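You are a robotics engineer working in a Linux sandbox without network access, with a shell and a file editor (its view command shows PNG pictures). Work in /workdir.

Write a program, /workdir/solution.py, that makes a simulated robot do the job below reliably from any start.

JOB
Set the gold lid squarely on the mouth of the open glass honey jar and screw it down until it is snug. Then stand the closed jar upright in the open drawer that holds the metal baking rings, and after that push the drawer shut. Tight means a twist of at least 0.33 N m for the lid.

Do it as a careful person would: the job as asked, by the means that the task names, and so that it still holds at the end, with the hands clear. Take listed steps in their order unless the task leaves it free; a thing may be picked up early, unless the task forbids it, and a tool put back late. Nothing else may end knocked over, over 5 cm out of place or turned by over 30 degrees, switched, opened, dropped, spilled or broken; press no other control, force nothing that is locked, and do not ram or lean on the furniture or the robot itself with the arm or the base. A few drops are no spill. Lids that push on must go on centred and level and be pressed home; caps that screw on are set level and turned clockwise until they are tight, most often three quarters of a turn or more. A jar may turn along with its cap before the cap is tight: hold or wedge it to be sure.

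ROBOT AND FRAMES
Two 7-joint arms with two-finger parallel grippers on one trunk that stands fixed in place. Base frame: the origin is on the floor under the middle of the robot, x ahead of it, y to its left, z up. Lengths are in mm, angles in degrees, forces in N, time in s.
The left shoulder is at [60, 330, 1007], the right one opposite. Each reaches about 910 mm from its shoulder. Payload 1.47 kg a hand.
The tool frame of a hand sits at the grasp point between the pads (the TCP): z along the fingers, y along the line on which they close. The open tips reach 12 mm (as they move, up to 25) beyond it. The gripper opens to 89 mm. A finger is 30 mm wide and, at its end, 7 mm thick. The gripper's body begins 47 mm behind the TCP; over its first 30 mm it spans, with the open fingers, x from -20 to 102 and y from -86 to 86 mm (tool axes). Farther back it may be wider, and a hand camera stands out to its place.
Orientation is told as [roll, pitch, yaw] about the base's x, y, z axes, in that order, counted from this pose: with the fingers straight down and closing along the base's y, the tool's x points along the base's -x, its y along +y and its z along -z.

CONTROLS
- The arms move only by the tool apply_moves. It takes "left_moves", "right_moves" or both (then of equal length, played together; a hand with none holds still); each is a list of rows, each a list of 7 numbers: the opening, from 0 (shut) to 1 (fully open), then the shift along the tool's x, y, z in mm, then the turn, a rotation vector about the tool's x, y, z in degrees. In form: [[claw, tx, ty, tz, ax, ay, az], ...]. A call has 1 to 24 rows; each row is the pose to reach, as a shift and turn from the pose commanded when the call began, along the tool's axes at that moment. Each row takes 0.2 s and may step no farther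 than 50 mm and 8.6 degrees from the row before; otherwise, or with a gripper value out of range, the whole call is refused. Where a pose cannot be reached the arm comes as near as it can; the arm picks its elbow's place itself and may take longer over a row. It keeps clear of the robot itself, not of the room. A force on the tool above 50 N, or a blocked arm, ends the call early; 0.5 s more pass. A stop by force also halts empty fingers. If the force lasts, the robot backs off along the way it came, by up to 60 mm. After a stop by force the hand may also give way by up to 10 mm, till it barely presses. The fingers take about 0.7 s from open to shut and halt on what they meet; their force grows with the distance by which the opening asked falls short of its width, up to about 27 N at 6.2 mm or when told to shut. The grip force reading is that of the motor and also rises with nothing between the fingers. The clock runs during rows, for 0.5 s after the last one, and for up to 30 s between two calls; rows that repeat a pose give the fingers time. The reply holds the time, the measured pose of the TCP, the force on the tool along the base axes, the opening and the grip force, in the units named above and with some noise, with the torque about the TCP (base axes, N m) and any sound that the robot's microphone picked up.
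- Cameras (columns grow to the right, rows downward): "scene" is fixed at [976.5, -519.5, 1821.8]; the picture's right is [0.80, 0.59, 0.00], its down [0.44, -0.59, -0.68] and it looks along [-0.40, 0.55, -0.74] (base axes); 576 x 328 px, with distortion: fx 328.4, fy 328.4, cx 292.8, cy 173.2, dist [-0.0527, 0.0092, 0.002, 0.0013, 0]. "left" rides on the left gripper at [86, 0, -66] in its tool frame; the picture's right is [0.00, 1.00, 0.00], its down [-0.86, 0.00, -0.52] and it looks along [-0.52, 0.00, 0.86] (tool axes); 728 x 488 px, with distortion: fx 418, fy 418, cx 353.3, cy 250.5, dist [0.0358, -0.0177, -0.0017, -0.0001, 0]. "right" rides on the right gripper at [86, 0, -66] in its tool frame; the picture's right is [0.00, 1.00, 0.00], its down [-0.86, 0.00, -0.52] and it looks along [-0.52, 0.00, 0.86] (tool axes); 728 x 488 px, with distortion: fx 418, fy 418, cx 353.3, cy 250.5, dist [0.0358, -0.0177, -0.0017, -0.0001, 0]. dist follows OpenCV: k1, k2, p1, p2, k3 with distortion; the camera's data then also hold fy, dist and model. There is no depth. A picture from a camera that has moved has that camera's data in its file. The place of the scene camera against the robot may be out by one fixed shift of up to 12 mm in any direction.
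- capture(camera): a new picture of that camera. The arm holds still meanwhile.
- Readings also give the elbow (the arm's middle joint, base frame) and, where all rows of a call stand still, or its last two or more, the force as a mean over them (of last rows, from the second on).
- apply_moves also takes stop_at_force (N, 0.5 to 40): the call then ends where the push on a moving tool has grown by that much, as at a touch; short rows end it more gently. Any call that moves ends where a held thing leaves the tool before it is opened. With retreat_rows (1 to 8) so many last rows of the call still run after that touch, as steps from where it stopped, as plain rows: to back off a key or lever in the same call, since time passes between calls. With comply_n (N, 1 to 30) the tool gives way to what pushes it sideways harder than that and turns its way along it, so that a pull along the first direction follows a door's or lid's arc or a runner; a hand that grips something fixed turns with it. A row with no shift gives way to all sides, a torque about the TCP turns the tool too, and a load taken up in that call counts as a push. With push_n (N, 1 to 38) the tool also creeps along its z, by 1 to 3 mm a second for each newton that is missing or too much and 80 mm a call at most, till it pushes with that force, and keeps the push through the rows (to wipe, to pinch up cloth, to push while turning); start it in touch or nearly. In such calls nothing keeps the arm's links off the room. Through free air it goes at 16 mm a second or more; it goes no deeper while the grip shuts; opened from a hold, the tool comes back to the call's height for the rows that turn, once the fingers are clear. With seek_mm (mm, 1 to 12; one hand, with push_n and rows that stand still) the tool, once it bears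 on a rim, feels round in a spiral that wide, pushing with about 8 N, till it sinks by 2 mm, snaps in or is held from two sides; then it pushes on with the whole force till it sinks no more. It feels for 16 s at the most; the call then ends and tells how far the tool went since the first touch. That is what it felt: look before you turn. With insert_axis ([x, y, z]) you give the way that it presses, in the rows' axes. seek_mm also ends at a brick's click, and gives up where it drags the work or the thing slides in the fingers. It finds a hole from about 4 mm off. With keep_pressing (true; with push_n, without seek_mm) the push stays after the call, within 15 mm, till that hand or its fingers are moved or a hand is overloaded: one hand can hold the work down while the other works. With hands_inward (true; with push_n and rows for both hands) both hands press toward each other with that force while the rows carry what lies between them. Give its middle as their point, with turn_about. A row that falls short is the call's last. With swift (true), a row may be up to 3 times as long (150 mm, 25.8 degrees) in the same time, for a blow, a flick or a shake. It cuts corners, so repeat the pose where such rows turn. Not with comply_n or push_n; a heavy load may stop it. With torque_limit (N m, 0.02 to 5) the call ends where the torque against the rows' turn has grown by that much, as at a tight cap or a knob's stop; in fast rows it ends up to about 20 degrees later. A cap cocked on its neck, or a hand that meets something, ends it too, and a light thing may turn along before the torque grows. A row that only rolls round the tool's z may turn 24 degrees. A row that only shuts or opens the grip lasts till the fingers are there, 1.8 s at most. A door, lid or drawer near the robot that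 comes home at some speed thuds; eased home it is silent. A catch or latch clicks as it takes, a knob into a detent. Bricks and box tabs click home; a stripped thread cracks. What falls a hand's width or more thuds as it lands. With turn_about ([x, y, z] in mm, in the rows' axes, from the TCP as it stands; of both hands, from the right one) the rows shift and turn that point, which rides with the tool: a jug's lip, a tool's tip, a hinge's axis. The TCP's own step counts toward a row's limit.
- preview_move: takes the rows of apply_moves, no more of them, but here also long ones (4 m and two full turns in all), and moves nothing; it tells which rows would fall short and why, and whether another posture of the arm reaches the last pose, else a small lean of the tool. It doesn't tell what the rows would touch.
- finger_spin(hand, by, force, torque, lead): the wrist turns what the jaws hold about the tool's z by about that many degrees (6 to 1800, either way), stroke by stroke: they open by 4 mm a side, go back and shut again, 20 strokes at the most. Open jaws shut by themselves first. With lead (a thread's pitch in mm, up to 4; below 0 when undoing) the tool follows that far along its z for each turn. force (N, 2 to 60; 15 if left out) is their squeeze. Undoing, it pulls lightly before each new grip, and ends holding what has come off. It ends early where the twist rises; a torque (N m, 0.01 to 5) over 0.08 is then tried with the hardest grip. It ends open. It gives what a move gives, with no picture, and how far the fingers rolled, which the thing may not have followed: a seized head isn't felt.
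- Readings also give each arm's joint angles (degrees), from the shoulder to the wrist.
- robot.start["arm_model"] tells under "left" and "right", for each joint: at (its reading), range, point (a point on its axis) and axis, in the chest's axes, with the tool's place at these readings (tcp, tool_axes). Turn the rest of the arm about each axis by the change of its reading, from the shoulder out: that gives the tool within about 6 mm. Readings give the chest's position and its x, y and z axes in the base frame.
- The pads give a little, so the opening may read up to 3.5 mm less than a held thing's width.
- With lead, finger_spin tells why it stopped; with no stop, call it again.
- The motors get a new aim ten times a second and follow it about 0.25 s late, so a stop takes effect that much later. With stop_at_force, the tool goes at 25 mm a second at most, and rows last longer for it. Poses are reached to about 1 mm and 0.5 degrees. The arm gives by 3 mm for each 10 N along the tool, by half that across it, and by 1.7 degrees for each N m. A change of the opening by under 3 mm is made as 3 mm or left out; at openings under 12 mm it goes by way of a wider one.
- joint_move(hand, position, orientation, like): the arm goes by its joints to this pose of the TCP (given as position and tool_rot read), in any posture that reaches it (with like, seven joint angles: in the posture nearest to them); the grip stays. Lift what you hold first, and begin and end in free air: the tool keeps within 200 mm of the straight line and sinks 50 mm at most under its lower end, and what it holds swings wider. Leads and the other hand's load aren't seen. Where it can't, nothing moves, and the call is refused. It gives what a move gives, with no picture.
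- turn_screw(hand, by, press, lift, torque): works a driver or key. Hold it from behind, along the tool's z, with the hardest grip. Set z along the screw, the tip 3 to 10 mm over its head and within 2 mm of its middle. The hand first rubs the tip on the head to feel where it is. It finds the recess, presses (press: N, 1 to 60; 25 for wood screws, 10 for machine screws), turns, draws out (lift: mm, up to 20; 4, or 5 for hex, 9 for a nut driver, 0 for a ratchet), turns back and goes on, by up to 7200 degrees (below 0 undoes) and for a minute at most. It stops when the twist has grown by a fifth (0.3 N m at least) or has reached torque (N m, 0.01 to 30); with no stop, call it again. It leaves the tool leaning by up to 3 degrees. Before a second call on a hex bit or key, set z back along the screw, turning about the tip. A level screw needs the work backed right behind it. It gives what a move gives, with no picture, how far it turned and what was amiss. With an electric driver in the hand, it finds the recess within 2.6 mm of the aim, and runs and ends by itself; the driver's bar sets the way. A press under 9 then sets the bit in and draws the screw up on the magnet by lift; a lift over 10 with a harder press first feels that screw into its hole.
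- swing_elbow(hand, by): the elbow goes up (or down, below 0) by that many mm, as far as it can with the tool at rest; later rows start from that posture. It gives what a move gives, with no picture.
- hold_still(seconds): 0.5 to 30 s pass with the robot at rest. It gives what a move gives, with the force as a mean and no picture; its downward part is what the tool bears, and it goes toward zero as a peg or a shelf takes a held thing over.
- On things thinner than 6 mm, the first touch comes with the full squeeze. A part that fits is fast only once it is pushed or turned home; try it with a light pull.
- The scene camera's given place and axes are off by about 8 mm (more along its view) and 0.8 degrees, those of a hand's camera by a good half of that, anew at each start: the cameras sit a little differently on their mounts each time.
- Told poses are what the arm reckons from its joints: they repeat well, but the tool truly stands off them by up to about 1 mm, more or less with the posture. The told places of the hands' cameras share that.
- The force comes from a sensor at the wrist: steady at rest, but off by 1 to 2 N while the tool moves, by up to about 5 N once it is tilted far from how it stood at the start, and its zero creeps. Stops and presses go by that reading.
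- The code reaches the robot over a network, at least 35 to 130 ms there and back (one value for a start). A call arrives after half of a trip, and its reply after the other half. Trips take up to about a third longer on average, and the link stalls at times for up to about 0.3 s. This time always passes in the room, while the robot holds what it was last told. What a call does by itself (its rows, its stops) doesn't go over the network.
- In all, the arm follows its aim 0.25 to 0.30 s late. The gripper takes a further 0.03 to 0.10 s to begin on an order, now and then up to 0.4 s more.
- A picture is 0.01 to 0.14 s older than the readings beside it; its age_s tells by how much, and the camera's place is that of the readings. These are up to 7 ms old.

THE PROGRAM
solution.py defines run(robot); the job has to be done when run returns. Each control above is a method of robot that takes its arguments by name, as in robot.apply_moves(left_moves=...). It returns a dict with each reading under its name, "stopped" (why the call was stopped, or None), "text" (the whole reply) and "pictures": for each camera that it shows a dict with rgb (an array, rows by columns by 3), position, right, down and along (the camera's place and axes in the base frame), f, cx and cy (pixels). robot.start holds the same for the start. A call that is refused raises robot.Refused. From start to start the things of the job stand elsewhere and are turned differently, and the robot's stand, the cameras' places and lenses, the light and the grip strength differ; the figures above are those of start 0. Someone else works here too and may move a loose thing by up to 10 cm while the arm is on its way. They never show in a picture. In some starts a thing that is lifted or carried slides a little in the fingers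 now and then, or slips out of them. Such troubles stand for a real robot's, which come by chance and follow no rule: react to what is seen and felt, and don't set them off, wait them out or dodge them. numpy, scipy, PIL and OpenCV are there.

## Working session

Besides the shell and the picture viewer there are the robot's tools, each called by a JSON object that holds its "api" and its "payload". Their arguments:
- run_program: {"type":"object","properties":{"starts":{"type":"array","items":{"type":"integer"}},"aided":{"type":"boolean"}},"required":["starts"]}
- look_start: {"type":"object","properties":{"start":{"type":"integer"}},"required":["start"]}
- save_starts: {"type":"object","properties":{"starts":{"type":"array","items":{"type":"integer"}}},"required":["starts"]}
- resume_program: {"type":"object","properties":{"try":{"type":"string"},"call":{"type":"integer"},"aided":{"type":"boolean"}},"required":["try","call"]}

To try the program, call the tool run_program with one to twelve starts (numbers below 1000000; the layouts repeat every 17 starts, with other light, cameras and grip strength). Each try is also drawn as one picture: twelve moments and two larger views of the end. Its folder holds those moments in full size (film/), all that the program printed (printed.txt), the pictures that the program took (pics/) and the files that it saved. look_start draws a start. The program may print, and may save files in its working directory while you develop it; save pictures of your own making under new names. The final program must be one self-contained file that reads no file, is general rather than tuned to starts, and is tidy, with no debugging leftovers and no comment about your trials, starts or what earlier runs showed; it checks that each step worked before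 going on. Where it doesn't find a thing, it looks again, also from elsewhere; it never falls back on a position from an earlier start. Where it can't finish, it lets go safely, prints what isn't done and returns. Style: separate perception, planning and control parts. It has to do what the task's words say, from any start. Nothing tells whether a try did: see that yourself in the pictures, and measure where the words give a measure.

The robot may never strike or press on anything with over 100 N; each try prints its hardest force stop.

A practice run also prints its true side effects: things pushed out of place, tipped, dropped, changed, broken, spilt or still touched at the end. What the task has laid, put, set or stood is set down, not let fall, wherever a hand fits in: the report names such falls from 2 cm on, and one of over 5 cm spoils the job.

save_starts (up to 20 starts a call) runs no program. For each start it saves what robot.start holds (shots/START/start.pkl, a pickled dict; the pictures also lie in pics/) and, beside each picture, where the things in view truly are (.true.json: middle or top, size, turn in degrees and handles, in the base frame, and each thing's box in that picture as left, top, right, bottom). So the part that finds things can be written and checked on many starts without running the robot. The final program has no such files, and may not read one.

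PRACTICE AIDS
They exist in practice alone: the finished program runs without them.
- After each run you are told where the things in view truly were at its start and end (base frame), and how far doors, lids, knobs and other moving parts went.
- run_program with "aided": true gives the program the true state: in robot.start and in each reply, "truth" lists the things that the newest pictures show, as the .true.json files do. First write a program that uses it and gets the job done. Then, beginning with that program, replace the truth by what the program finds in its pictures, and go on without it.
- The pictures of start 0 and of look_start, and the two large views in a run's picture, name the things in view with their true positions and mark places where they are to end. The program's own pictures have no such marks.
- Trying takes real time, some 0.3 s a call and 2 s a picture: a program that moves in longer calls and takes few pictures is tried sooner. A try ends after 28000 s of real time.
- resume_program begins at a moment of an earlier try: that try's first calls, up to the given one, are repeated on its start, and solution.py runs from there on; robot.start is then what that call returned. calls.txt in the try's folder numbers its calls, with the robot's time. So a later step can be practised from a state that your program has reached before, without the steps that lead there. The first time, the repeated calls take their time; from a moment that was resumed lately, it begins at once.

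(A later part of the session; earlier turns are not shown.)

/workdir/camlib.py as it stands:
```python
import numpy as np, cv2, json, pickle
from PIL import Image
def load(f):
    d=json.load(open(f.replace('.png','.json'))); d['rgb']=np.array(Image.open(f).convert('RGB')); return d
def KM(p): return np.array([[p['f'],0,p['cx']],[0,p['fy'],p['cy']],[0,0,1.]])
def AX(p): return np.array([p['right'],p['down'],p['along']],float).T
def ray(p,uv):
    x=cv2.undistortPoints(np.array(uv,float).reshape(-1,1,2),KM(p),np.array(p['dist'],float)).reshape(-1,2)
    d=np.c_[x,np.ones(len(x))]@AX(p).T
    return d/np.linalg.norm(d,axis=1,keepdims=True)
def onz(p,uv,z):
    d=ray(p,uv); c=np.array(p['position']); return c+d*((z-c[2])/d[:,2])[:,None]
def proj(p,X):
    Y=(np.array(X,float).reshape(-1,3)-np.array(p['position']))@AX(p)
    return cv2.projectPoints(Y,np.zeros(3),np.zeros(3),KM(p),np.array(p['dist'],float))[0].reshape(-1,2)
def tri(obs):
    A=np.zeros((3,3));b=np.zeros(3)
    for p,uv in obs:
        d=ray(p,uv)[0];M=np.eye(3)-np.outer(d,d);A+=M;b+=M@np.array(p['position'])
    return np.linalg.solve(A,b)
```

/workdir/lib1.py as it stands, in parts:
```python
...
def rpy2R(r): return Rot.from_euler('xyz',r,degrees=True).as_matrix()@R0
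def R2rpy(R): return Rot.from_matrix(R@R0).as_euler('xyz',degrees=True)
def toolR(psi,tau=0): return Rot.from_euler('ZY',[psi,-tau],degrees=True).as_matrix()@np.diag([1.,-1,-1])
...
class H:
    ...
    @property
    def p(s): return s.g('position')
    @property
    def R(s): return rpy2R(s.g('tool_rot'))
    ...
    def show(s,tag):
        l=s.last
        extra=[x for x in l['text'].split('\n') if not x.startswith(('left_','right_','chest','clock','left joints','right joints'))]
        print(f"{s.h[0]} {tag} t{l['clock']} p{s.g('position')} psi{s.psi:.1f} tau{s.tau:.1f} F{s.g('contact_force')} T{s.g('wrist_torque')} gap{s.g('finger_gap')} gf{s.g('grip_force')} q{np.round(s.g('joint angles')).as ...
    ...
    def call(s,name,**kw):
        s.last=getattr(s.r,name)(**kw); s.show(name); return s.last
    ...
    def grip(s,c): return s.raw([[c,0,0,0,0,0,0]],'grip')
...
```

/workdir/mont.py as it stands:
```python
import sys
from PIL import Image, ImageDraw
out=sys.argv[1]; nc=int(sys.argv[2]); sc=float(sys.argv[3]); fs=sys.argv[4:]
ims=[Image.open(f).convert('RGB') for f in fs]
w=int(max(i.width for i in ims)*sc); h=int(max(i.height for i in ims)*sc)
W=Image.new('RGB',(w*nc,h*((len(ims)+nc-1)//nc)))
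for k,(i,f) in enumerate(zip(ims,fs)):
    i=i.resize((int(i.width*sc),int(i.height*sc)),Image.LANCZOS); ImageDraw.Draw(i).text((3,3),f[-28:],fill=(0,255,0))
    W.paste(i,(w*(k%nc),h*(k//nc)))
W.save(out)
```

{"api": "run_program", "payload": {"starts": [8], "aided": true}}

```text
start 8: the program ran to its end; ended at 60 s after 45 calls; force stops 0; side effects: table honey/cap is still touched; picture: runs/003_start8/film.png
truly, at the start (base frame, mm): honey jar middle [655.0, 200.0, 958.0], turned 30.0 degrees; u tin drawer top [771.0, -14.0, 739.0], turned -45.0 degrees; mould drawer middle [725.0, -60.0, 766.0], slid to 200.0 (shut 0.0, open 380.0); lid middle [537.0, 354.0, 917.0], turned -135.0 degrees
truly, at the end (base frame, mm): honey jar middle [659.0, 201.0, 959.0], turned -22.0 degrees; mould drawer middle [725.0, -60.0, 766.0], slid to 200.0 (shut 0.0, open 380.0); lid middle [658.0, 200.0, 1004.0], turned 55.0 degrees; muffin ring middle [682.0, -13.0, 751.0], turned -41.0 degrees; muffin ring middle [772.0, -100.0, 751.0], turned -50.0 degrees
truly, parts that move: mould drawer slides from 0 (shut) to 380 (open) mm: 200 at the start, 200 to 200 on the way, 200 at the end; spoon drawer slides from 0 (shut) to 380 (open) mm: 0 at the start, 0 to 0 on the way, 0 at the end
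 2 81 48] 
l turn t44.6 p[ 655.3  199.2 1020.7] psi15.2 tau0.1 F[-1.4 -1.8  8.4] T[0.12 0.05 0.05] gap58.8 gf26.9 q[13 28 -1 71  0 81 27] 
[{'name': 'lid', 'centre': [655.0, 198.0, 1005.0], 'size': [60.0, 59.0, 14.0], 'yaw': -117.0, 'tilt': 2, 'foot_top_z': [997.0, 1014.0]}] [{'name': 'honey jar', 'centre': [654.0, 197.0, 959.0], 'size': [70.0, 70.0, 96.0], 'yaw': 20.0, 'tilt': 2, 'foot_top_z': [909.0, 1008.0]}]
l turn t46.3 p[ 654.9  199.  1020.4] psi-5.8 tau0.2 F[-2.1 -0.4  7.5] T[0.16 0.09 0.02] gap58.8 gf27.9 q[11 28  2 71 -1 81  7] 
l turn t48.0 p[ 655.1  199.7 1020.1] psi-26.6 tau0.2 F[-1.8 -0.1  7.6] T[ 0.18 -0.08  0.05] gap58.8 gf27.7 q[  9  28   5  72  -3  81 -13] 
l turn t49.6 p[ 655.1  201.  1019.9] psi-47.7 tau0.1 F[-2.7  0.9  9.2] T[ 0.12 -0.11  0.01] gap58.8 gf26.9 q[  7  27   8  72  -4  81 -33] 
[{'name': 'lid', 'centre': [655.0, 201.0, 1005.0], 'size': [60.0, 59.0, 14.0], 'yaw': -179.0, 'tilt': 2, 'foot_top_z': [997.0, 1013.0]}] [{'name': 'honey jar', 'centre': [654.0, 201.0, 959.0], 'size': [70.0, 70.0, 96.0], 'yaw': 3.0, 'tilt': 2, 'foot_top_z': [910.0, 1008.0]}]
l turn t51.3 p[ 655.8  201.9 1019.5] psi-68.5 tau0.0 F[-1.5  2.2  7.4] T[ 0.11 -0.13  0.02] gap58.8 gf27.1 q[  5  28  11  72  -6  80 -53] 
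l turn t52.9 p[ 655.9  201.7 1019.4] psi-89.5 tau-0.3 F[0.9 1.5 6.5] T[-0.02 -0.2   0.06] gap58.8 gf28.0 q[  2  28  14  72  -7  80 -73] 
l turn t54.6 p[ 656.3  202.  1019.2] psi-110.5 tau-0.2 F[0.1 2.  7.7] T[-0.16 -0.13  0.04] gap58.8 gf27.5 q[  0  28  18  72  -8  80 -94] 
[{'name': 'lid', 'centre': [657.0, 202.0, 1004.0], 'size': [60.0, 59.0, 14.0], 'yaw': 118.0, 'tilt': 1, 'foot_top_z': [996.0, 1012.0]}] [{'name': 'honey jar', 'centre': [657.0, 203.0, 959.0], 'size': [70.0, 70.0, 96.0], 'yaw': -12.0, 'tilt': 1, 'foot_top_z': [909.0, 1008.0]}]
l turn t56.3 p[ 656.3  201.8 1019. ] psi-131.5 tau-0.4 F[0.  1.5 8.1] T[-0.15 -0.18  0.06] gap58.8 gf27.6 q[  -2   28   21   72  -10   81 -114] 
l turn t57.9 p[ 656.3  201.  1018.9] psi-152.6 tau-0.5 F[1.8 0.4 7.2] T[-0.17 -0.14  0.05] gap58.8 gf27.3 q[  -4   29   24   71  -12   81 -134] 
l turn t59.5 p[ 656.5  200.6 1018.8] psi-173.7 tau-0.3 F[0.6 1.  8.2] T[-0.16 -0.04  0.06] gap58.8 gf27.0 q[  -6   30   27   71  -14   82 -154] 
[{'name': 'lid', 'centre': [658.0, 200.0, 1004.0], 'size': [60.0, 59.0, 14.0], 'yaw': 55.0, 'tilt': 2, 'foot_top_z': [996.0, 1012.0]}] [{'name': 'honey jar', 'centre': [659.0, 201.0, 959.0], 'size': [70.0, 70.0, 96.0], 'yaw': -22.0, 'tilt': 2, 'foot_top_z': [910.0, 1008.0]}]
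```

```bash
cd /workdir && head -32 runs/003_start8/printed.txt | cut -c1-330; ls runs/003_start8/pics/*.png; P=runs/003_start8/pics; python3 mont.py w/m.png 3 0.85 $(ls $P/*.png | grep -v 000_ | head -9)
```

```text
l go t6.2 p[ 450.4  300.1 1200.4] psi-0.2 tau0.1 F[-0.3  0.3  0.1] T[-0.05 -0.05  0.  ] gap88.9 gf0.1 q[ 18 -12 -11  90  -2 101   6] 
l go t8.3 p[ 536.8  354.9 1026.2] psi-0.3 tau0.1 F[0.1 0.3 0. ] T[-0.05  0.03  0.  ] gap88.9 gf0.1 q[ 13   0 -16 108   0  73  -3] 
[{'name': 'lid', 'centre': [537.0, 354.0, 917.0], 'size': [60.0, 59.0, 14.0], 'yaw': -135.0, 'tilt': 0, 'foot_top_z': [910.0, 924.0]}] [{'name': 'honey jar', 'centre': [655.0, 200.0, 958.0], 'size': [70.0, 70.0, 96.0], 'yaw': 30.0, 'tilt': 0, 'foot_top_z': [910.0, 1006.0]}]
l go t9.8 p[536.9 353.8 947.5] psi-0.3 tau0.1 F[0.  0.2 0.3] T[-0.04  0.    0.  ] gap88.9 gf0.0 q[ 13   3 -16 117   1  60  -4] 
l touch89 t11.9 p[537.  354.3 921.8] psi-0.3 tau0.1 F[-0.4  0.4  1.1] T[-0.07 -0.03  0.02] gap88.9 gf0.6 q[ 12   4 -16 120   1  56  -4] ["stopped in row 2 (left hand): the force on the tool changed by as much as was asked; the commanded pose now lies on the row's line, as far along as the tool got"]
l go t12.9 p[537.1 353.6 946.5] psi-0.3 tau0.1 F[-0.2  0.6  0.2] T[-0.08 -0.02  0.  ] gap88.9 gf0.0 q[ 12   3 -16 117   1  60  -4] 
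l grip t14.0 p[537.1 353.6 946.7] psi-0.3 tau0.1 F[-0.1  0.3  0.1] T[-0.04 -0.02 -0.01] gap70.7 gf0.0 q[ 12   3 -16 117   1  60  -4] 
l touch71 t15.7 p[536.9 353.9 927.9] psi-0.3 tau0.0 F[-0.6  0.4  0.9] T[-0.05 -0.02  0.  ] gap70.7 gf0.0 q[ 12   4 -15 119   1  57  -4] ["stopped in row 1 (left hand): the force on the tool changed by as much as was asked; the commanded pose now lies on the row's line, as far along as the tool got"]
l go t16.8 p[537.5 354.3 932.9] psi-0.3 tau0.1 F[-0.5  0.4 -0.1] T[-0.06 -0.07  0.01] gap70.7 gf0.1 q[ 12   4 -15 119   1  58  -4] 
l grip t18.6 p[537.5 354.3 932.9] psi-0.3 tau0.1 F[-0.4  0.4  0.2] T[-0.06 -0.06  0.01] gap59.3 gf28.2 q[ 12   4 -15 119   1  58  -4] 
[{'name': 'lid', 'centre': [537.0, 354.0, 917.0], 'size': [60.0, 59.0, 14.0], 'yaw': -135.0, 'tilt': 0, 'foot_top_z': [910.0, 924.0]}]
l go t20.3 p[ 536.7  353.5 1059.6] psi-0.3 tau0.1 F[-0.1  0.2 -0.2] T[-0.03 -0.02  0.  ] gap59.3 gf27.8 q[ 12   0 -15 102   0  78  -3] 
[{'name': 'lid', 'centre': [536.0, 353.0, 1044.0], 'size': [60.0, 59.0, 14.0], 'yaw': -135.0, 'tilt': 0, 'foot_top_z': [1037.0, 1051.0]}]
l go t24.4 p[ 655.8  200.8 1059.4] psi120.3 tau0.3 F[0.  0.  0.2] T[ 0.   -0.01  0.  ] gap59.3 gf27.9 q[ 23  30 -17  61   8  89 128] 
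[{'name': 'lid', 'centre': [656.0, 199.0, 1044.0], 'size': [60.0, 59.0, 14.0], 'yaw': -14.0, 'tilt': 0, 'foot_top_z': [1036.0, 1051.0]}] [{'name': 'honey jar', 'centre': [655.0, 200.0, 958.0], 'size': [70.0, 70.0, 96.0], 'yaw': 30.0, 'tilt': 0, 'foot_top_z': [910.0, 1006.0]}]
r go t28.7 p[ 449.5 -119.7 1149.7] psi49.8 tau-0.1 F[-0.2  0.   0.1] T[-0.01 -0.02 -0.01] gap88.9 gf0.0 q[ 24  -5   4  92   0  93 -22] 
r go t31.4 p[ 529.6   39.8 1060.3] psi52.0 tau65.0 F[ 0.   0.6 -0.2] T[-0.01  0.02 -0.02] gap88.9 gf0.0 q[  48   -2   -7  122  113   11 -118] 
l go t32.5 p[ 655.   199.2 1029.8] psi120.2 tau0.3 F[-0.2  0.1  0. ] T[-0.02 -0.03  0.  ] gap59.3 gf27.9 q[ 24  29 -17  68   8  84 128] 
l go t33.6 p[ 654.8  200.2 1028.7] psi120.2 tau0.3 F[-0.3 -0.4  3.4] T[0.06 0.01 0.  ] gap59.3 gf27.9 q[ 24  29 -17  69   8  83 128] 
l touchjar t34.9 p[ 656.   199.8 1024.1] psi120.1 tau0.2 F[-0.1  0.1  0.4] T[-0.03 -0.03  0.  ] gap58.8 gf28.1 q[ 24  29 -17  70   8  82 128] ["stopped in row 1 (left hand): the force on the tool changed by as much as was asked; the commanded pose now lies on the row's line, as far along as the tool got"]
[{'name': 'lid', 'centre': [656.0, 198.0, 1009.0], 'size': [60.0, 59.0, 14.0], 'yaw': -13.0, 'tilt': 11, 'foot_top_z': [994.0, 1023.0]}] [{'name': 'honey jar', 'centre': [655.0, 200.0, 958.0], 'size': [70.0, 70.0, 96.0], 'yaw': 30.0, 'tilt': 0, 'foot_top_z': [910.0, 1006.0]}]
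l raw t36.4 p[ 655.8  200.3 1024. ] psi120.2 tau-0.2 F[0.1 0.5 5.4] T[-0.02 -0.14  0.01] gap58.8 gf27.4 q[ 24  28 -17  71   8  82 128] 
l turn t38.0 p[ 655.7  199.5 1021.2] psi99.1 tau-0.5 F[ 1.6 -2.8  9.5] T[-0.23  0.16  0.04] gap58.8 gf27.4 q[ 22  28 -14  71   7  82 108] 
l turn t39.6 p[ 655.2  198.2 1020.9] psi78.2 tau0.1 F[-0.5 -2.1  8.8] T[0.03 0.17 0.05] gap58.8 gf27.3 q[ 20  28 -11  70   5  82  88] 
[{'name': 'lid', 'centre': [655.0, 196.0, 1006.0], 'size': [60.0, 59.0, 14.0], 'yaw': -54.0, 'tilt': 1, 'foot_top_z': [998.0, 1013.0]}] [{'name': 'honey jar', 'centre': [655.0, 196.0, 958.0], 'size': [70.0, 70.0, 96.0], 'yaw': 25.0, 'tilt': 1, 'foot_top_z': [910.0, 1007.0]}]
l turn t41.4 p[ 655.2  197.9 1020.6] psi57.3 tau0.3 F[-1.1 -2.   8.8] T[0.05 0.24 0.05] gap58.8 gf27.2 q[18 28 -8 70  3 82 68] 
l turn t43.0 p[ 654.7  198.8 1020.6] psi36.4 tau0.1 F[-1.3 -2.   7.1] T[0.09 0.12 0.  ] gap58.8 gf27.5 q[16 28 -4 71  2 81 48] 
l turn t44.6 p[ 655.3  199.2 1020.7] psi15.2 tau0.1 F[-1.4 -1.8  8.4] T[0.12 0.05 0.05] gap58.8 gf26.9 q[13 28 -1 71  0 81 27] 
[{'name': 'lid', 'centre': [655.0, 198.0, 1005.0], 'size': [60.0, 59.0, 14.0], 'yaw': -117.0, 'tilt': 2, 'foot_top_z': [997.0, 1014.0]}] [{'name': 'honey jar', 'centre': [654.0, 197.0, 959.0], 'size': [70.0, 70.0, 96.0], 'yaw': 20.0, 'tilt': 2, 'foot_top_z': [909.0, 1008.0]}]
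l turn t46.3 p[ 654.9  199.  1020.4] psi-5.8 tau0.2 F[-2.1 -0.4  7.5] T[0.16 0.09 0.02] gap58.8 gf27.9 q[11 28  2 71 -1 81  7] 
l turn t48.0 p[ 655.1  199.7 1020.1] psi-26.6 tau0.2 F[-1.8 -0.1  7.6] T[ 0.18 -0.08  0.05] gap58.8 gf27.7 q[  9  28   5  72  -3  81 -13] 
l turn t49.6 p[ 655.1  201.  1019.9] psi-47.7 tau0.1 F[-2.7  0.9  9.2] T[ 0.12 -0.11  0.01] gap58.8 gf26.9 q[  7  27   8  72  -4  81 -33] 
runs/003_start8/pics/000_left.png
runs/003_start8/pics/000_right.png
runs/003_start8/pics/000_scene.png
runs/003_start8/pics/005_left.png
runs/003_start8/pics/007_left.png
runs/003_start8/pics/016_left.png
runs/003_start8/pics/018_left.png
runs/003_start8/pics/021_left.png
runs/003_start8/pics/025_right.png
runs/003_start8/pics/028_right.png
runs/003_start8/pics/030_right.png
runs/003_start8/pics/035_right.png
runs/003_start8/pics/040_right.png
runs/003_start8/pics/044_right.png
runs/003_start8/pics/049_right.png
runs/003_start8/pics/054_right.png
```

View /workdir/w/m.png

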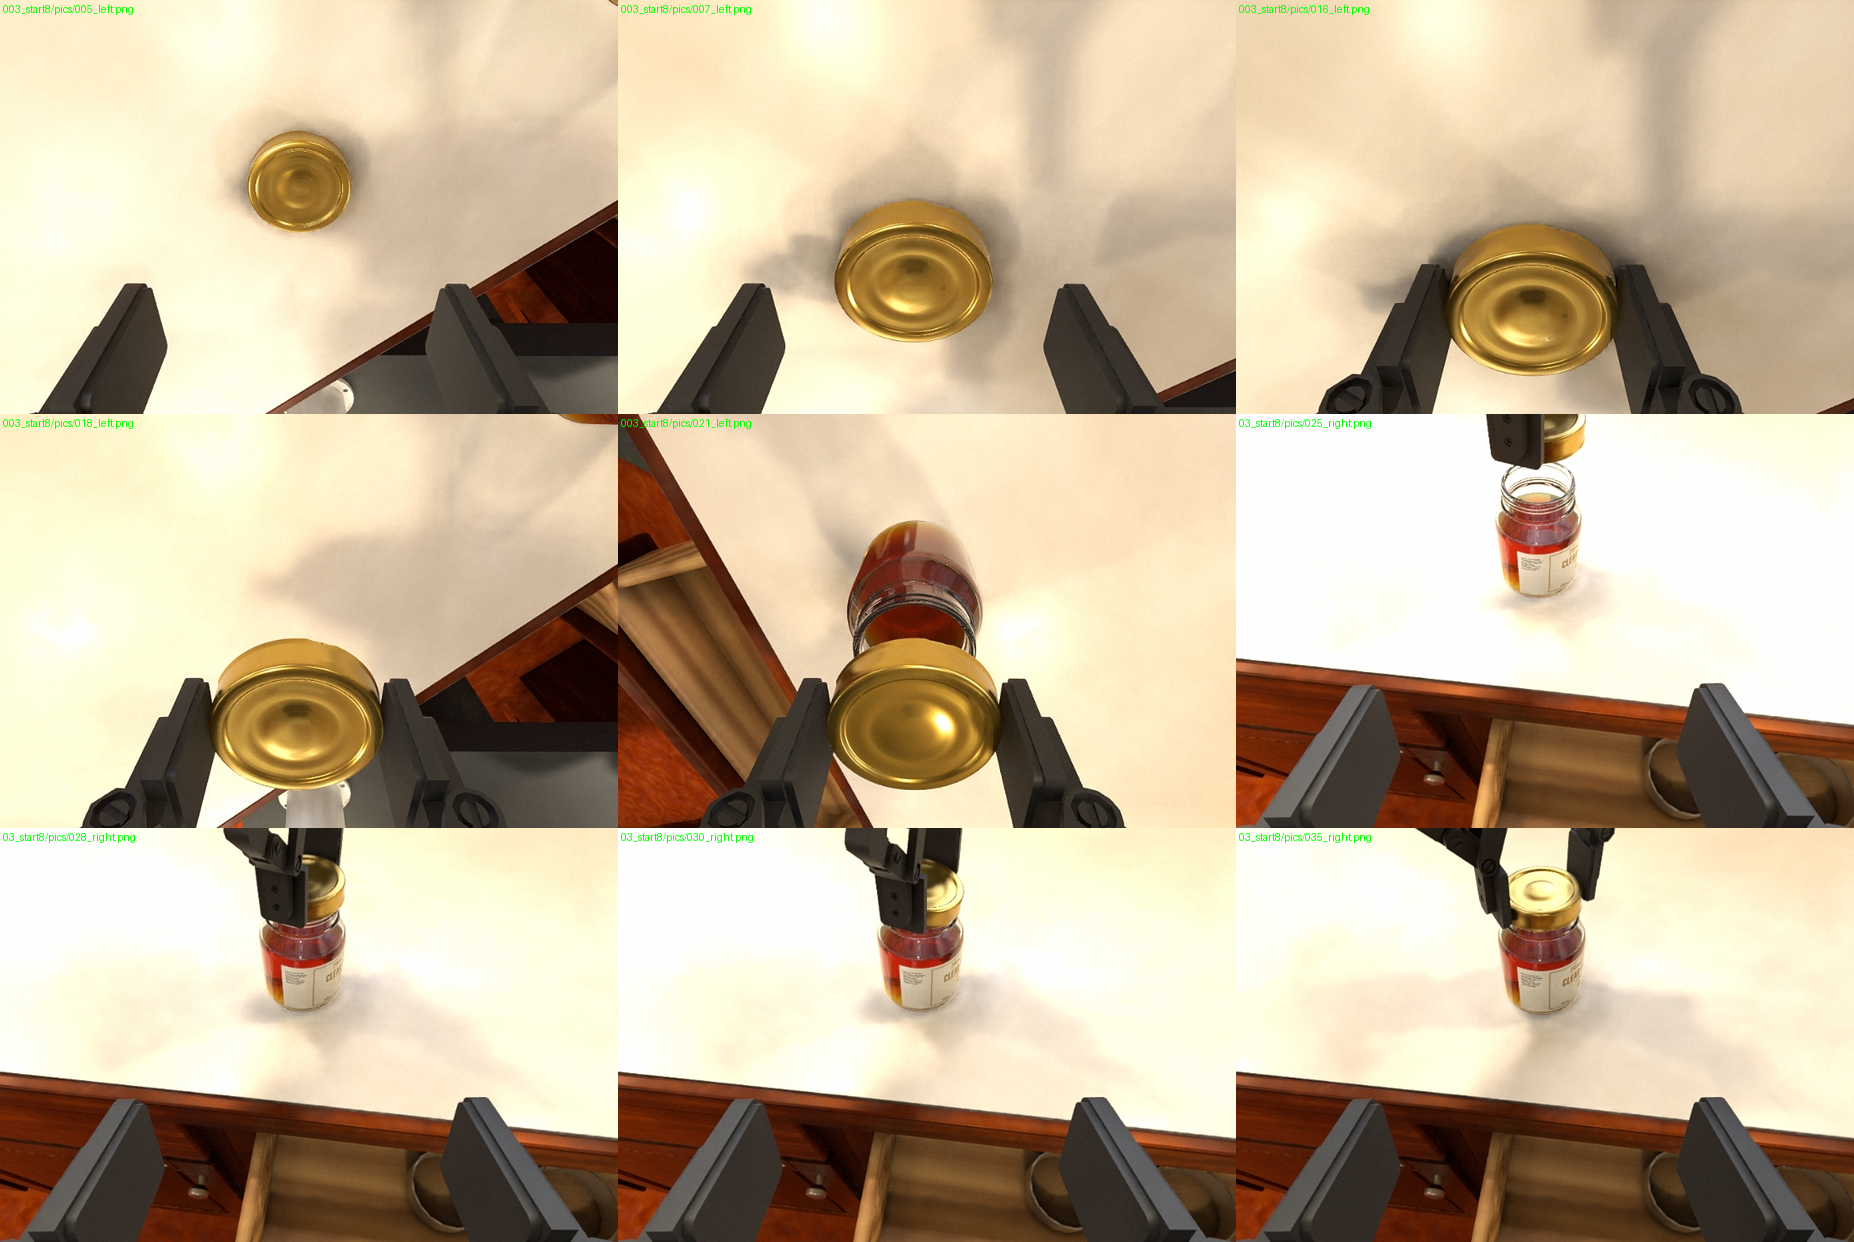

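```bash
cd /workdir && tail -3 runs/003_start8/calls.txt; cat > solution.py <<'E'
import sys
sys.path.insert(0,'/workdir')
def run(robot):
    from lib1 import H,T,np
    L=H(robot,'left'); Rr=H(robot,'right')
    def tr():
        r=Rr.cap(); print('   ',[(t['name'],t['centre'],t['yaw'],t['tilt']) for t in r['truth'] if t['name'] in('lid','honey jar')])
    L.grip(0.85); tr()
    L.go([658,200,1018],150); L.go([658,200,1018],150); L.grip(0); tr()
    L.raw([[0,0,0,0,0,0,0]]*4,push_n=20)
    for k in range(14):
        L.raw([[0,0,0,0,0,0,7*i] for i in (1,2,3,3,3)],push_n=20,torque_limit=0.45,tag='turn')
        if k%2==1 or L.last['stopped']: tr()
        if L.last['stopped']: break
    L.grip(0.85); tr()
E
```

```text
43 57.9 s apply_moves
44 59.5 s apply_moves
45 59.6 s capture
```

{"api": "resume_program", "payload": {"try": "003_start8", "call": 53, "aided": true}}

```text
refused: call: 1 to 45 in that try
```

{"api": "resume_program", "payload": {"try": "003_start8", "call": 44, "aided": true}}

```text
start 8: the program ran to its end; ended at 101 s after 32 calls; force stops 0; side effects: none; picture: runs/004_start8/film.png
truly, at the start (base frame, mm): honey jar middle [655.0, 200.0, 958.0], turned 30.0 degrees; u tin drawer top [771.0, -14.0, 739.0], turned -45.0 degrees; mould drawer middle [725.0, -60.0, 766.0], slid to 200.0 (shut 0.0, open 380.0); lid middle [537.0, 354.0, 917.0], turned -135.0 degrees
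truly, at the end (base frame, mm): honey jar middle [657.0, 194.0, 958.0], turned 81.0 degrees; mould drawer middle [725.0, -60.0, 766.0], slid to 200.0 (shut 0.0, open 380.0); lid middle [657.0, 194.0, 1003.0], turned 127.0 degrees; muffin ring middle [682.0, -13.0, 751.0], turned -41.0 degrees; muffin ring middle [772.0, -100.0, 751.0], turned -50.0 degrees
truly, parts that move: mould drawer slides from 0 (shut) to 380 (open) mm: 200 at the start, 200 to 200 on the way, 200 at the end; spoon drawer slides from 0 (shut) to 380 (open) mm: 0 at the start, 0 to 0 on the way, 0 at the end
.0, 0), ('lid', [660.0, 199.0, 1003.0], 14.0, 0)]
l turn t80.8 p[ 659.4  198.2 1010.1] psi87.2 tau-0.4 F[-3.2  1.  18.8] T[-0.07  0.03  0.14] gap59.3 gf27.2 q[ 20  28 -12  73   6  78  96] 
l turn t82.4 p[ 660.4  198.  1006.7] psi66.1 tau0.1 F[-0.2  0.3 18.5] T[-0.08  0.    0.2 ] gap59.3 gf27.6 q[18 28 -8 74  4 77 76] 
    [('honey jar', [661.0, 198.0, 958.0], -72.0, 0), ('lid', [661.0, 198.0, 1003.0], -26.0, 0)]
l turn t84.2 p[ 659.   196.3 1005.1] psi45.1 tau0.2 F[-2.7 -1.6 21.8] T[0.1  0.26 0.21] gap59.3 gf27.9 q[16 28 -5 74  3 78 56] 
l turn t85.8 p[ 659.   197.3 1004.1] psi24.3 tau0.6 F[-0.7 -0.2 18.9] T[0.15 0.26 0.15] gap59.3 gf27.8 q[14 28 -2 74  1 78 36] 
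    [('honey jar', [660.0, 197.0, 958.0], -112.0, 0), ('lid', [660.0, 197.0, 1003.0], -66.0, 0)]
l turn t87.5 p[ 659.6  198.1 1003.2] psi3.0 tau1.1 F[-3.9  1.5 20. ] T[0.1  0.17 0.02] gap59.3 gf28.1 q[12 28  1 74 -1 77 16] 
l turn t89.1 p[ 659.7  196.3 1003. ] psi-18.0 tau1.4 F[-0.6  0.  19.9] T[-0.04  0.19 -0.07] gap59.3 gf28.0 q[ 9 28  4 74 -2 77 -4] 
    [('honey jar', [660.0, 195.0, 958.0], -153.0, 0), ('lid', [660.0, 195.0, 1003.0], -106.0, 0)]
l turn t90.8 p[ 659.7  195.5 1002.8] psi-39.2 tau1.4 F[ 1.4 -0.2 18.3] T[-0.26  0.3  -0.01] gap59.3 gf27.6 q[  7  28   8  74  -3  77 -25] 
l turn t92.5 p[ 659.5  194.2 1002.5] psi-60.0 tau1.4 F[-2.3 -2.2 21.4] T[-0.1   0.15  0.05] gap59.3 gf27.7 q[  4  28  11  74  -4  77 -45] 
    [('honey jar', [660.0, 193.0, 958.0], 165.0, 0), ('lid', [660.0, 193.0, 1003.0], -148.0, 0)]
l turn t94.2 p[ 658.7  194.5 1002.4] psi-81.2 tau0.9 F[-2.2 -1.4 21.8] T[-0.13  0.71  0.11] gap59.3 gf28.0 q[  2  29  14  73  -6  78 -65] 
l turn t95.8 p[ 658.2  193.5 1002.7] psi-102.3 tau0.4 F[-1.9 -3.4 19.8] T[0.1  0.58 0.14] gap59.3 gf27.8 q[  0  29  18  73  -8  78 -85] 
    [('honey jar', [658.0, 192.0, 958.0], 123.0, 0), ('lid', [658.0, 192.0, 1003.0], 169.0, 0)]
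l turn t97.5 p[ 657.2  194.4 1002.4] psi-123.3 tau0.1 F[-2.3 -2.9 20. ] T[0.23 0.52 0.14] gap59.3 gf28.0 q[  -2   29   21   74  -10   78 -105] 
l turn t99.2 p[ 657.4  195.5 1002.3] psi-144.2 tau-0.3 F[-5.3 -1.5 20.6] T[0.4  0.49 0.17] gap59.3 gf28.0 q[  -4   30   24   74  -12   79 -125] 
    [('honey jar', [657.0, 194.0, 958.0], 81.0, 0), ('lid', [657.0, 194.0, 1003.0], 127.0, 0)]
l grip t100.7 p[ 657.8  195.3 1002. ] psi-144.2 tau-0.2 F[-0.2  0.2  0.2] T[-0.03 -0.03  0.  ] gap75.7 gf0.2 q[  -4   30   24   73  -12   79 -125] 
    [('honey jar', [657.0, 194.0, 958.0], 81.0, 0), ('lid', [657.0, 194.0, 1003.0], 127.0, 0)]
```

```bash
cd /workdir && cat > ortho.py <<'E'
from camlib import *
from lib1 import rpy2R
import cv2
def ortho(p,O,A,B,ra,rb,sc=4,grid=20):
    a=np.arange(ra[0],ra[1],1/sc); b=np.arange(rb[1],rb[0],-1/sc)
    aa,bb=np.meshgrid(a,b); X=np.array(O)+aa[...,None]*np.array(A)+bb[...,None]*np.array(B)
    uv=proj(p,X.reshape(-1,3)).reshape(*aa.shape,2).astype(np.float32)
    im=cv2.remap(p['rgb'],uv[...,0],uv[...,1],cv2.INTER_CUBIC)
    for g in range(int(np.ceil(ra[0]/grid))*grid,ra[1],grid):
        x=int((g-ra[0])*sc); im[::4,x]=(0,255,0); cv2.putText(im,str(g),(x+2,12),0,0.4,(0,255,255))
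    for g in range(int(np.ceil(rb[0]/grid))*grid+grid,rb[1],grid):
        y=int((rb[1]-g)*sc); im[y,::4]=(0,255,0); cv2.putText(im,str(g),(2,y-2),0,0.4,(0,255,255))
    return im
if __name__=='__main__':
    p=load('runs/002_start0/pics/019_right.png'); R=rpy2R([0,0,-45])
    i1=ortho(p,[560,300,1150],R[:,0],-R[:,2],(-100,140),(-30,200),3)
    d=np.array([646,410,0])-np.array(p['position']);d[2]=0;d/=np.linalg.norm(d)
    i2=ortho(p,[646,410,910],[d[1],-d[0],0],[0,0,1],(-60,60),(-10,105),6,10)
    Image.fromarray(np.hstack([i1,i2])).save('w/m.png')
E
python3 ortho.py
```

```text
(no output)
```

View /workdir/w/m.png

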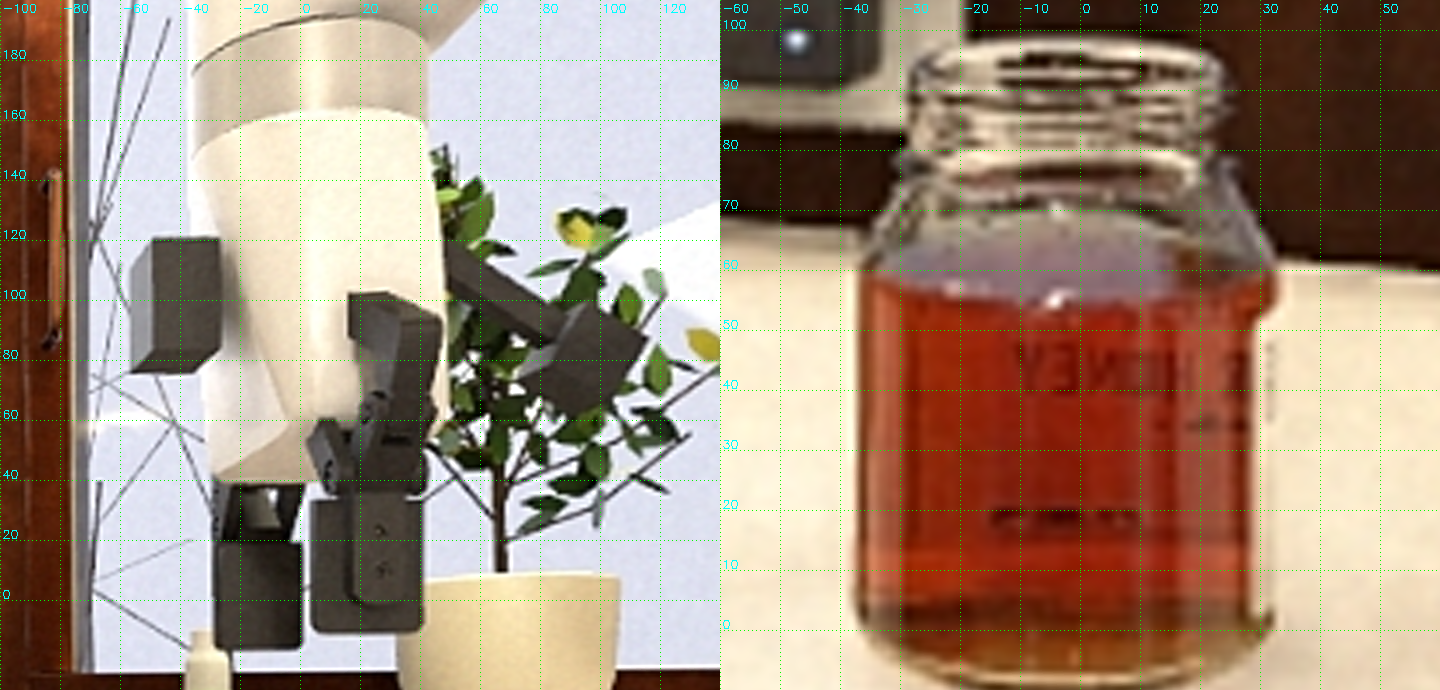

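```bash
cd /workdir && cat > kin.py <<'E'
import numpy as np
from scipy.spatial.transform import Rotation
def tool_axes(heading, tilt):
    h, t = np.broadcast_arrays(np.radians(heading), np.radians(tilt))
    x = np.stack([np.cos(h)*np.cos(t), np.sin(h)*np.cos(t), np.sin(t)], -1)
    y = np.stack([np.sin(h), -np.cos(h), np.zeros_like(h)], -1)
    return np.stack([x, y, np.cross(x, y)], -1)
class ArmModel:
    def __init__(self, start, side):
        m = start["arm_model"][side]
        chest, axes = np.array(start["chest position"]), np.array(start["chest axes"]).T
        self.at = np.array(m["at"], float)
        self.low, self.high = np.array(m["range"], float).T
        self.points = chest + np.array(m["point"]) @ axes.T
        self.axes = np.array(m["axis"]) @ axes.T
        self.axes /= np.linalg.norm(self.axes, axis=1, keepdims=True)
        self.tcp = chest + axes @ np.array(m["tcp"])
        self.tool = Rotation.from_matrix(axes @ np.array(m["tool_axes"]).T).as_matrix()
        self.shoulder = self.points[0]
        self.hand = np.sign(self.axes[0, 2])
        self.cross = np.array([np.cross(np.eye(3), a) for a in self.axes])
    def forward(self, q):
        turn = np.radians(q - self.at)
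        rot = np.broadcast_to(np.eye(3), (len(q), 3, 3)); shift = np.zeros((len(q), 3))
        points, axes = [], []
        for j, k in enumerate(self.cross):
            points.append(rot @ self.points[j] + shift); axes.append(rot @ self.axes[j])
            s, c = np.sin(turn[:, j, None, None]), np.cos(turn[:, j, None, None])
            rot = rot @ (np.eye(3) + s * k + (1 - c) * (k @ k))
            shift = points[-1] - rot @ self.points[j]
        return rot @ self.tcp + shift, rot @ self.tool, np.stack(points, 1), np.stack(axes, 1)
    def seed(self, position, heading):
        off = position - self.shoulder
        az = np.degrees(np.arctan2(off[:, 1], off[:, 0]))
        q = np.tile([0., 10, 0, 90, 0, 50, 0], (len(position), 1))
        q[:, 0] = self.hand * az
        q[:, 6] = -self.hand * ((heading - az + 180) % 360 - 180)
        return q
    def solve(self, position, axes, q, steps=40):
        q = q.copy()
        for _ in range(steps):
            tcp, tool, pts, ax = self.forward(q)
            err = np.hstack([(position - tcp) / 300, Rotation.from_matrix(axes @ tool.transpose(0, 2, 1)).as_rotvec()])
            jac = np.concatenate([np.cross(ax, tcp[:, None] - pts) / 300, ax], 2)
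            jac[:, 2] *= 0.2
            d = (jac @ np.linalg.solve(jac.transpose(0, 2, 1) @ jac + 1e-3 * np.eye(6), err[..., None]))[..., 0]
            d[:, 2] *= 0.2
            d = np.degrees(d); d *= np.minimum(1, 15 / (np.abs(d).max(1, keepdims=True) + 1e-9))
            q = np.clip(q + d, self.low, self.high)
        return q, np.linalg.norm(err, axis=1) * 300
E
python3 -c "
from kin import *
import pickle,time
d=pickle.load(open('shots/13/start.pkl','rb'))
for side,q,p in(('left',[13,28,-1,71,0,81,27],[655.3,199.2,1020.7]),('right',[48,-2,-7,122,113,11,-118],[529.6,39.8,1060.3])):
    a=ArmModel(d,side); print(a.forward(np.array([q],float))[0],p)
a=ArmModel(d,'right')
P=np.array([[600,172,953],[520,100,953],[520,100,1100],[600,172,1010],[560,0,840.]]);h=np.array([43,43,43,43,45.]);t=np.array([77,77,77,30,30.])
t0=time.time();q,e=a.solve(P,tool_axes(h,t),a.seed(P,h));print(q.round(),e.round(2),time.time()-t0); print(a.forward(q)[2][:,4].round())
"
cat > solution.py <<'E'
import sys
sys.path.insert(0,'/workdir')
def run(robot):
    from lib1 import H,T,np,R2rpy,toolR
    from kin import ArmModel,tool_axes
    L=H(robot,'left'); Rr=H(robot,'right')
    M={h:ArmModel(robot.start,h) for h in('left','right')}
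    def jm(A,p,psi,tau):
        a=M[A.h];P=np.array([p],float);q,e=a.solve(P,tool_axes(np.array([psi]),np.array([tau])),a.seed(P,psi))
        print('like',q.round(),e)
        A.call('joint_move',hand=A.h,position=list(map(float,p)),orientation=list(map(float,R2rpy(toolR(psi,tau)))),like=list(map(float,q[0])))
    def tr(A):
        r=A.cap(); print('   ',[(t['name'],t['centre'],t['yaw'],t['tilt']) for t in r['truth'] if t['name'] in('lid','honey jar')]); return r
    def fine(A,p,psi,tau=0):
        for i in range(3):
            A.go(p,psi,tau)
            if np.linalg.norm(A.p-p)<0.4: break
    lid=np.array([537.4,353.6,917.]); jar=np.array([600,172,958.])
    jm(L,[*jar[:2],1150],43,0); tr(L)
    L.go([*jar[:2],1035],43,0); r=tr(L); jar=np.array(T(r,'honey jar')[0]['centre'])
    L.go([*jar[:2],1150],43,0)
    d=np.array([np.cos(np.radians(43)),np.sin(np.radians(43)),0]); g=np.array([*jar[:2],953])-4*d
    jm(Rr,g-110*d+[0,0,120],43,77); tr(Rr)
    Rr.go(g-80*d,43,77); tr(Rr)
    Rr.go(g,43,77,stop_at_force=5); tr(Rr); Rr.grip(0); r=tr(Rr); jar=np.array(T(r,'honey jar')[0]['centre'])
    L.go([*jar[:2],1035],43,0); tr(L)
    L.go([*jar[:2],1035],78,0); tr(L)
    L.go([*jar[:2],1035],8,0); tr(L)
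    L.go([*jar[:2],1150],43,0)
    L.go([*lid[:2],1150],43,0); L.go([*lid[:2],950],43,0); r=tr(L)
    L.grip(0.8); fine(L,np.array([*lid[:2],932]),43); L.grip(0); tr(L)
    L.go([*lid[:2],1050]); tr(L)
    L.go(np.array([*jar[:2],1050])+[50,50,0],43,0); L.go([*jar[:2],1050],78,0)
    fine(L,np.array([*jar[:2],1034]),78); tr(L); tr(Rr)
    L.go([*jar[:2],1015],stop_at_force=3,tag='touchjar'); tr(L); tr(Rr)
    for k in range(7):
        L.raw([[0,0,0,0,0,0,7*i] for i in range(1,11)],push_n=5,torque_limit=0.45,tag='turn'); Rr.last=L.last; Rr.show('hold'); stop=L.last['stopped']
        tr(Rr)
        L.grip(0.8); tr(Rr)
        if stop: break
        L.go([*jar[:2],1019],78,0); L.grip(0)
E
```

```text
[[ 656.7924181   201.7917153  1017.31686938]] [655.3, 199.2, 1020.7]
[[ 525.37869403   40.82751979 1059.52197784]] [529.6, 39.8, 1060.3]
[[ 43.  42.   0. 106.  -0. -46.  -0.]
 [ 43.  30.  -0. 132.   0. -59.   0.]
 [ 43.   7.   0. 132.   0. -36.  -0.]
 [ 43.  32.   0.  78.   0.  40.  -0.]
 [ 34.  22.   2. 122.  34.   7. -43.]] [0. 0. 0. 0. 0.] 0.008895397186279297
[[ 412.   -4.  934.]
 [ 332.  -76.  934.]
 [ 332.  -75. 1081.]
 [ 461.   43. 1186.]
 [ 402.  -85. 1026.]]
```

{"api": "run_program", "payload": {"starts": [13], "aided": true}}

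```text
start 13: the program ran to its end; ended at 78 s after 63 calls; force stops 0; side effects: table honey is still touched; picture: runs/005_start13/film.png
truly, at the start (base frame, mm): honey jar middle [600.0, 172.0, 958.0], turned -52.0 degrees; u tin drawer top [771.0, -14.0, 739.0], turned -45.0 degrees; mould drawer middle [725.0, -60.0, 766.0], slid to 200.0 (shut 0.0, open 380.0); lid middle [537.0, 354.0, 917.0], turned -135.0 degrees
truly, at the end (base frame, mm): honey jar middle [600.0, 171.0, 958.0], turned -54.0 degrees; u tin drawer top [771.0, -14.0, 739.0], turned -45.0 degrees; mould drawer middle [725.0, -60.0, 766.0], slid to 200.0 (shut 0.0, open 380.0); lid middle [600.0, 171.0, 1003.0], turned -3.0 degrees; muffin ring middle [656.0, 140.0, 751.0], turned -36.0 degrees; muffin ring middle [742.0, 49.0, 751.0], turned -54.0 degrees; muffin ring middle [666.0, -30.0, 751.0], turned -41.0 degrees; muffin ring middle [837.0, -40.0, 751.0], turned -52.0 degrees; muffin ring middle [756.0, -117.0, 751.0], turned -50.0 degrees; spoon drawer middle [431.0, 516.0, 766.0], slid to 0.0 (shut 0.0, open 380.0)
truly, parts that move: mould drawer slides from 0 (shut) to 380 (open) mm: 200 at the start, 200 to 200 on the way, 200 at the end; spoon drawer slides from 0 (shut) to 380 (open) mm: 0 at the start, 0 to 0 on the way, 0 at the end
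 -6 88  2 76 93] 
l turn t60.0 p[ 600.3  171.7 1015.1] psi8.0 tau0.0 F[ 1.8 -0.4  3.5] T[-0.05  0.12  0.06] gap59.2 gf27.3 q[15 17  2 88  0 75 24] 
r hold t60.0 p[596.8 169.3 953.3] psi42.5 tau77.2 F[ 0.4  1.  -0.2] T[ 0.11 -0.25 -0.12] gap69.2 gf27.6 q[ 43  42   1 108   1 -47  -1] 
    [('honey jar', [600.0, 172.0, 958.0], -53.0, 0), ('lid', [600.0, 172.0, 1004.0], 120.0, 0)]
l grip t61.6 p[ 600.2  171.7 1015.2] psi8.0 tau0.0 F[0. 0. 0.] T[-0.02 -0.01  0.01] gap71.2 gf0.1 q[15 17  2 88  0 76 24] 
    [('honey jar', [600.0, 172.0, 958.0], -53.0, 0), ('lid', [600.0, 172.0, 1004.0], 120.0, 0)]
l go t64.3 p[ 599.9  172.9 1015.5] psi78.0 tau-0.1 F[-0.1  0.1  0.1] T[-0.03 -0.03  0.01] gap71.2 gf0.1 q[21 17 -6 87  2 76 93] 
l grip t66.1 p[ 600.   172.8 1015.6] psi77.9 tau-0.0 F[ 0.4  0.  -0.1] T[-0.04 -0.03  0.01] gap59.2 gf27.5 q[21 17 -6 87  2 76 93] 
l turn t68.8 p[ 600.6  171.9 1014.8] psi7.9 tau0.0 F[ 2.  -0.7  4.8] T[0.01 0.01 0.04] gap59.2 gf28.0 q[15 17  2 87 -1 76 25] 
r hold t68.8 p[596.5 169.3 953.3] psi42.6 tau77.3 F[-3.2 -1.3  1.2] T[-0.01 -0.17 -0.04] gap69.2 gf28.0 q[ 43  42   1 108   1 -47  -1] 
    [('honey jar', [600.0, 172.0, 958.0], -53.0, 0), ('lid', [600.0, 172.0, 1003.0], 50.0, 0)]
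l grip t70.3 p[ 600.7  171.9 1015. ] psi7.8 tau0.0 F[0.2 0.1 0.1] T[-0.03  0.02  0.01] gap71.2 gf0.1 q[15 17  2 87 -1 76 24] 
    [('honey jar', [600.0, 172.0, 958.0], -53.0, 0), ('lid', [600.0, 172.0, 1003.0], 50.0, 0)]
l go t73.0 p[ 599.   172.8 1015.5] psi78.1 tau0.0 F[0.2 0.1 0.3] T[-0.03  0.02  0.02] gap71.2 gf0.1 q[21 17 -5 87  2 76 93] 
l grip t74.6 p[ 599.   172.5 1015.8] psi78.0 tau0.0 F[2.9 0.  0.3] T[-0.02 -0.05 -0.01] gap58.4 gf28.0 q[21 17 -5 88  2 76 93] 
l turn t77.0 p[ 599.5  172.  1015.1] psi25.7 tau-0.1 F[0.7 0.7 0.7] T[-0.15  0.1  -0.51] gap58.4 gf27.6 q[16 17  0 88  0 76 42] ['stopped in row 9 (left hand): the torque grew by the amount asked; the commanded pose is now the measured one']
r hold t77.0 p[596.3 169.5 953.5] psi42.7 tau77.3 F[-0.1  0.5 -0.2] T[ 0.11 -0.13  0.54] gap69.2 gf27.2 q[ 43  42   1 108   1 -47  -1] ['stopped in row 9 (left hand): the torque grew by the amount asked; the commanded pose is now the measured one']
    [('honey jar', [599.0, 172.0, 958.0], -53.0, 0), ('lid', [599.0, 172.0, 1003.0], -2.0, 0)]
l grip t78.1 p[ 599.5  172.  1015. ] psi26.7 tau0.0 F[0.  0.3 0.1] T[-0.06 -0.01  0.  ] gap71.6 gf0.0 q[16 17  0 88  0 76 43] 
    [('honey jar', [600.0, 171.0, 958.0], -54.0, 0), ('lid', [600.0, 171.0, 1003.0], -3.0, 0)]
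```

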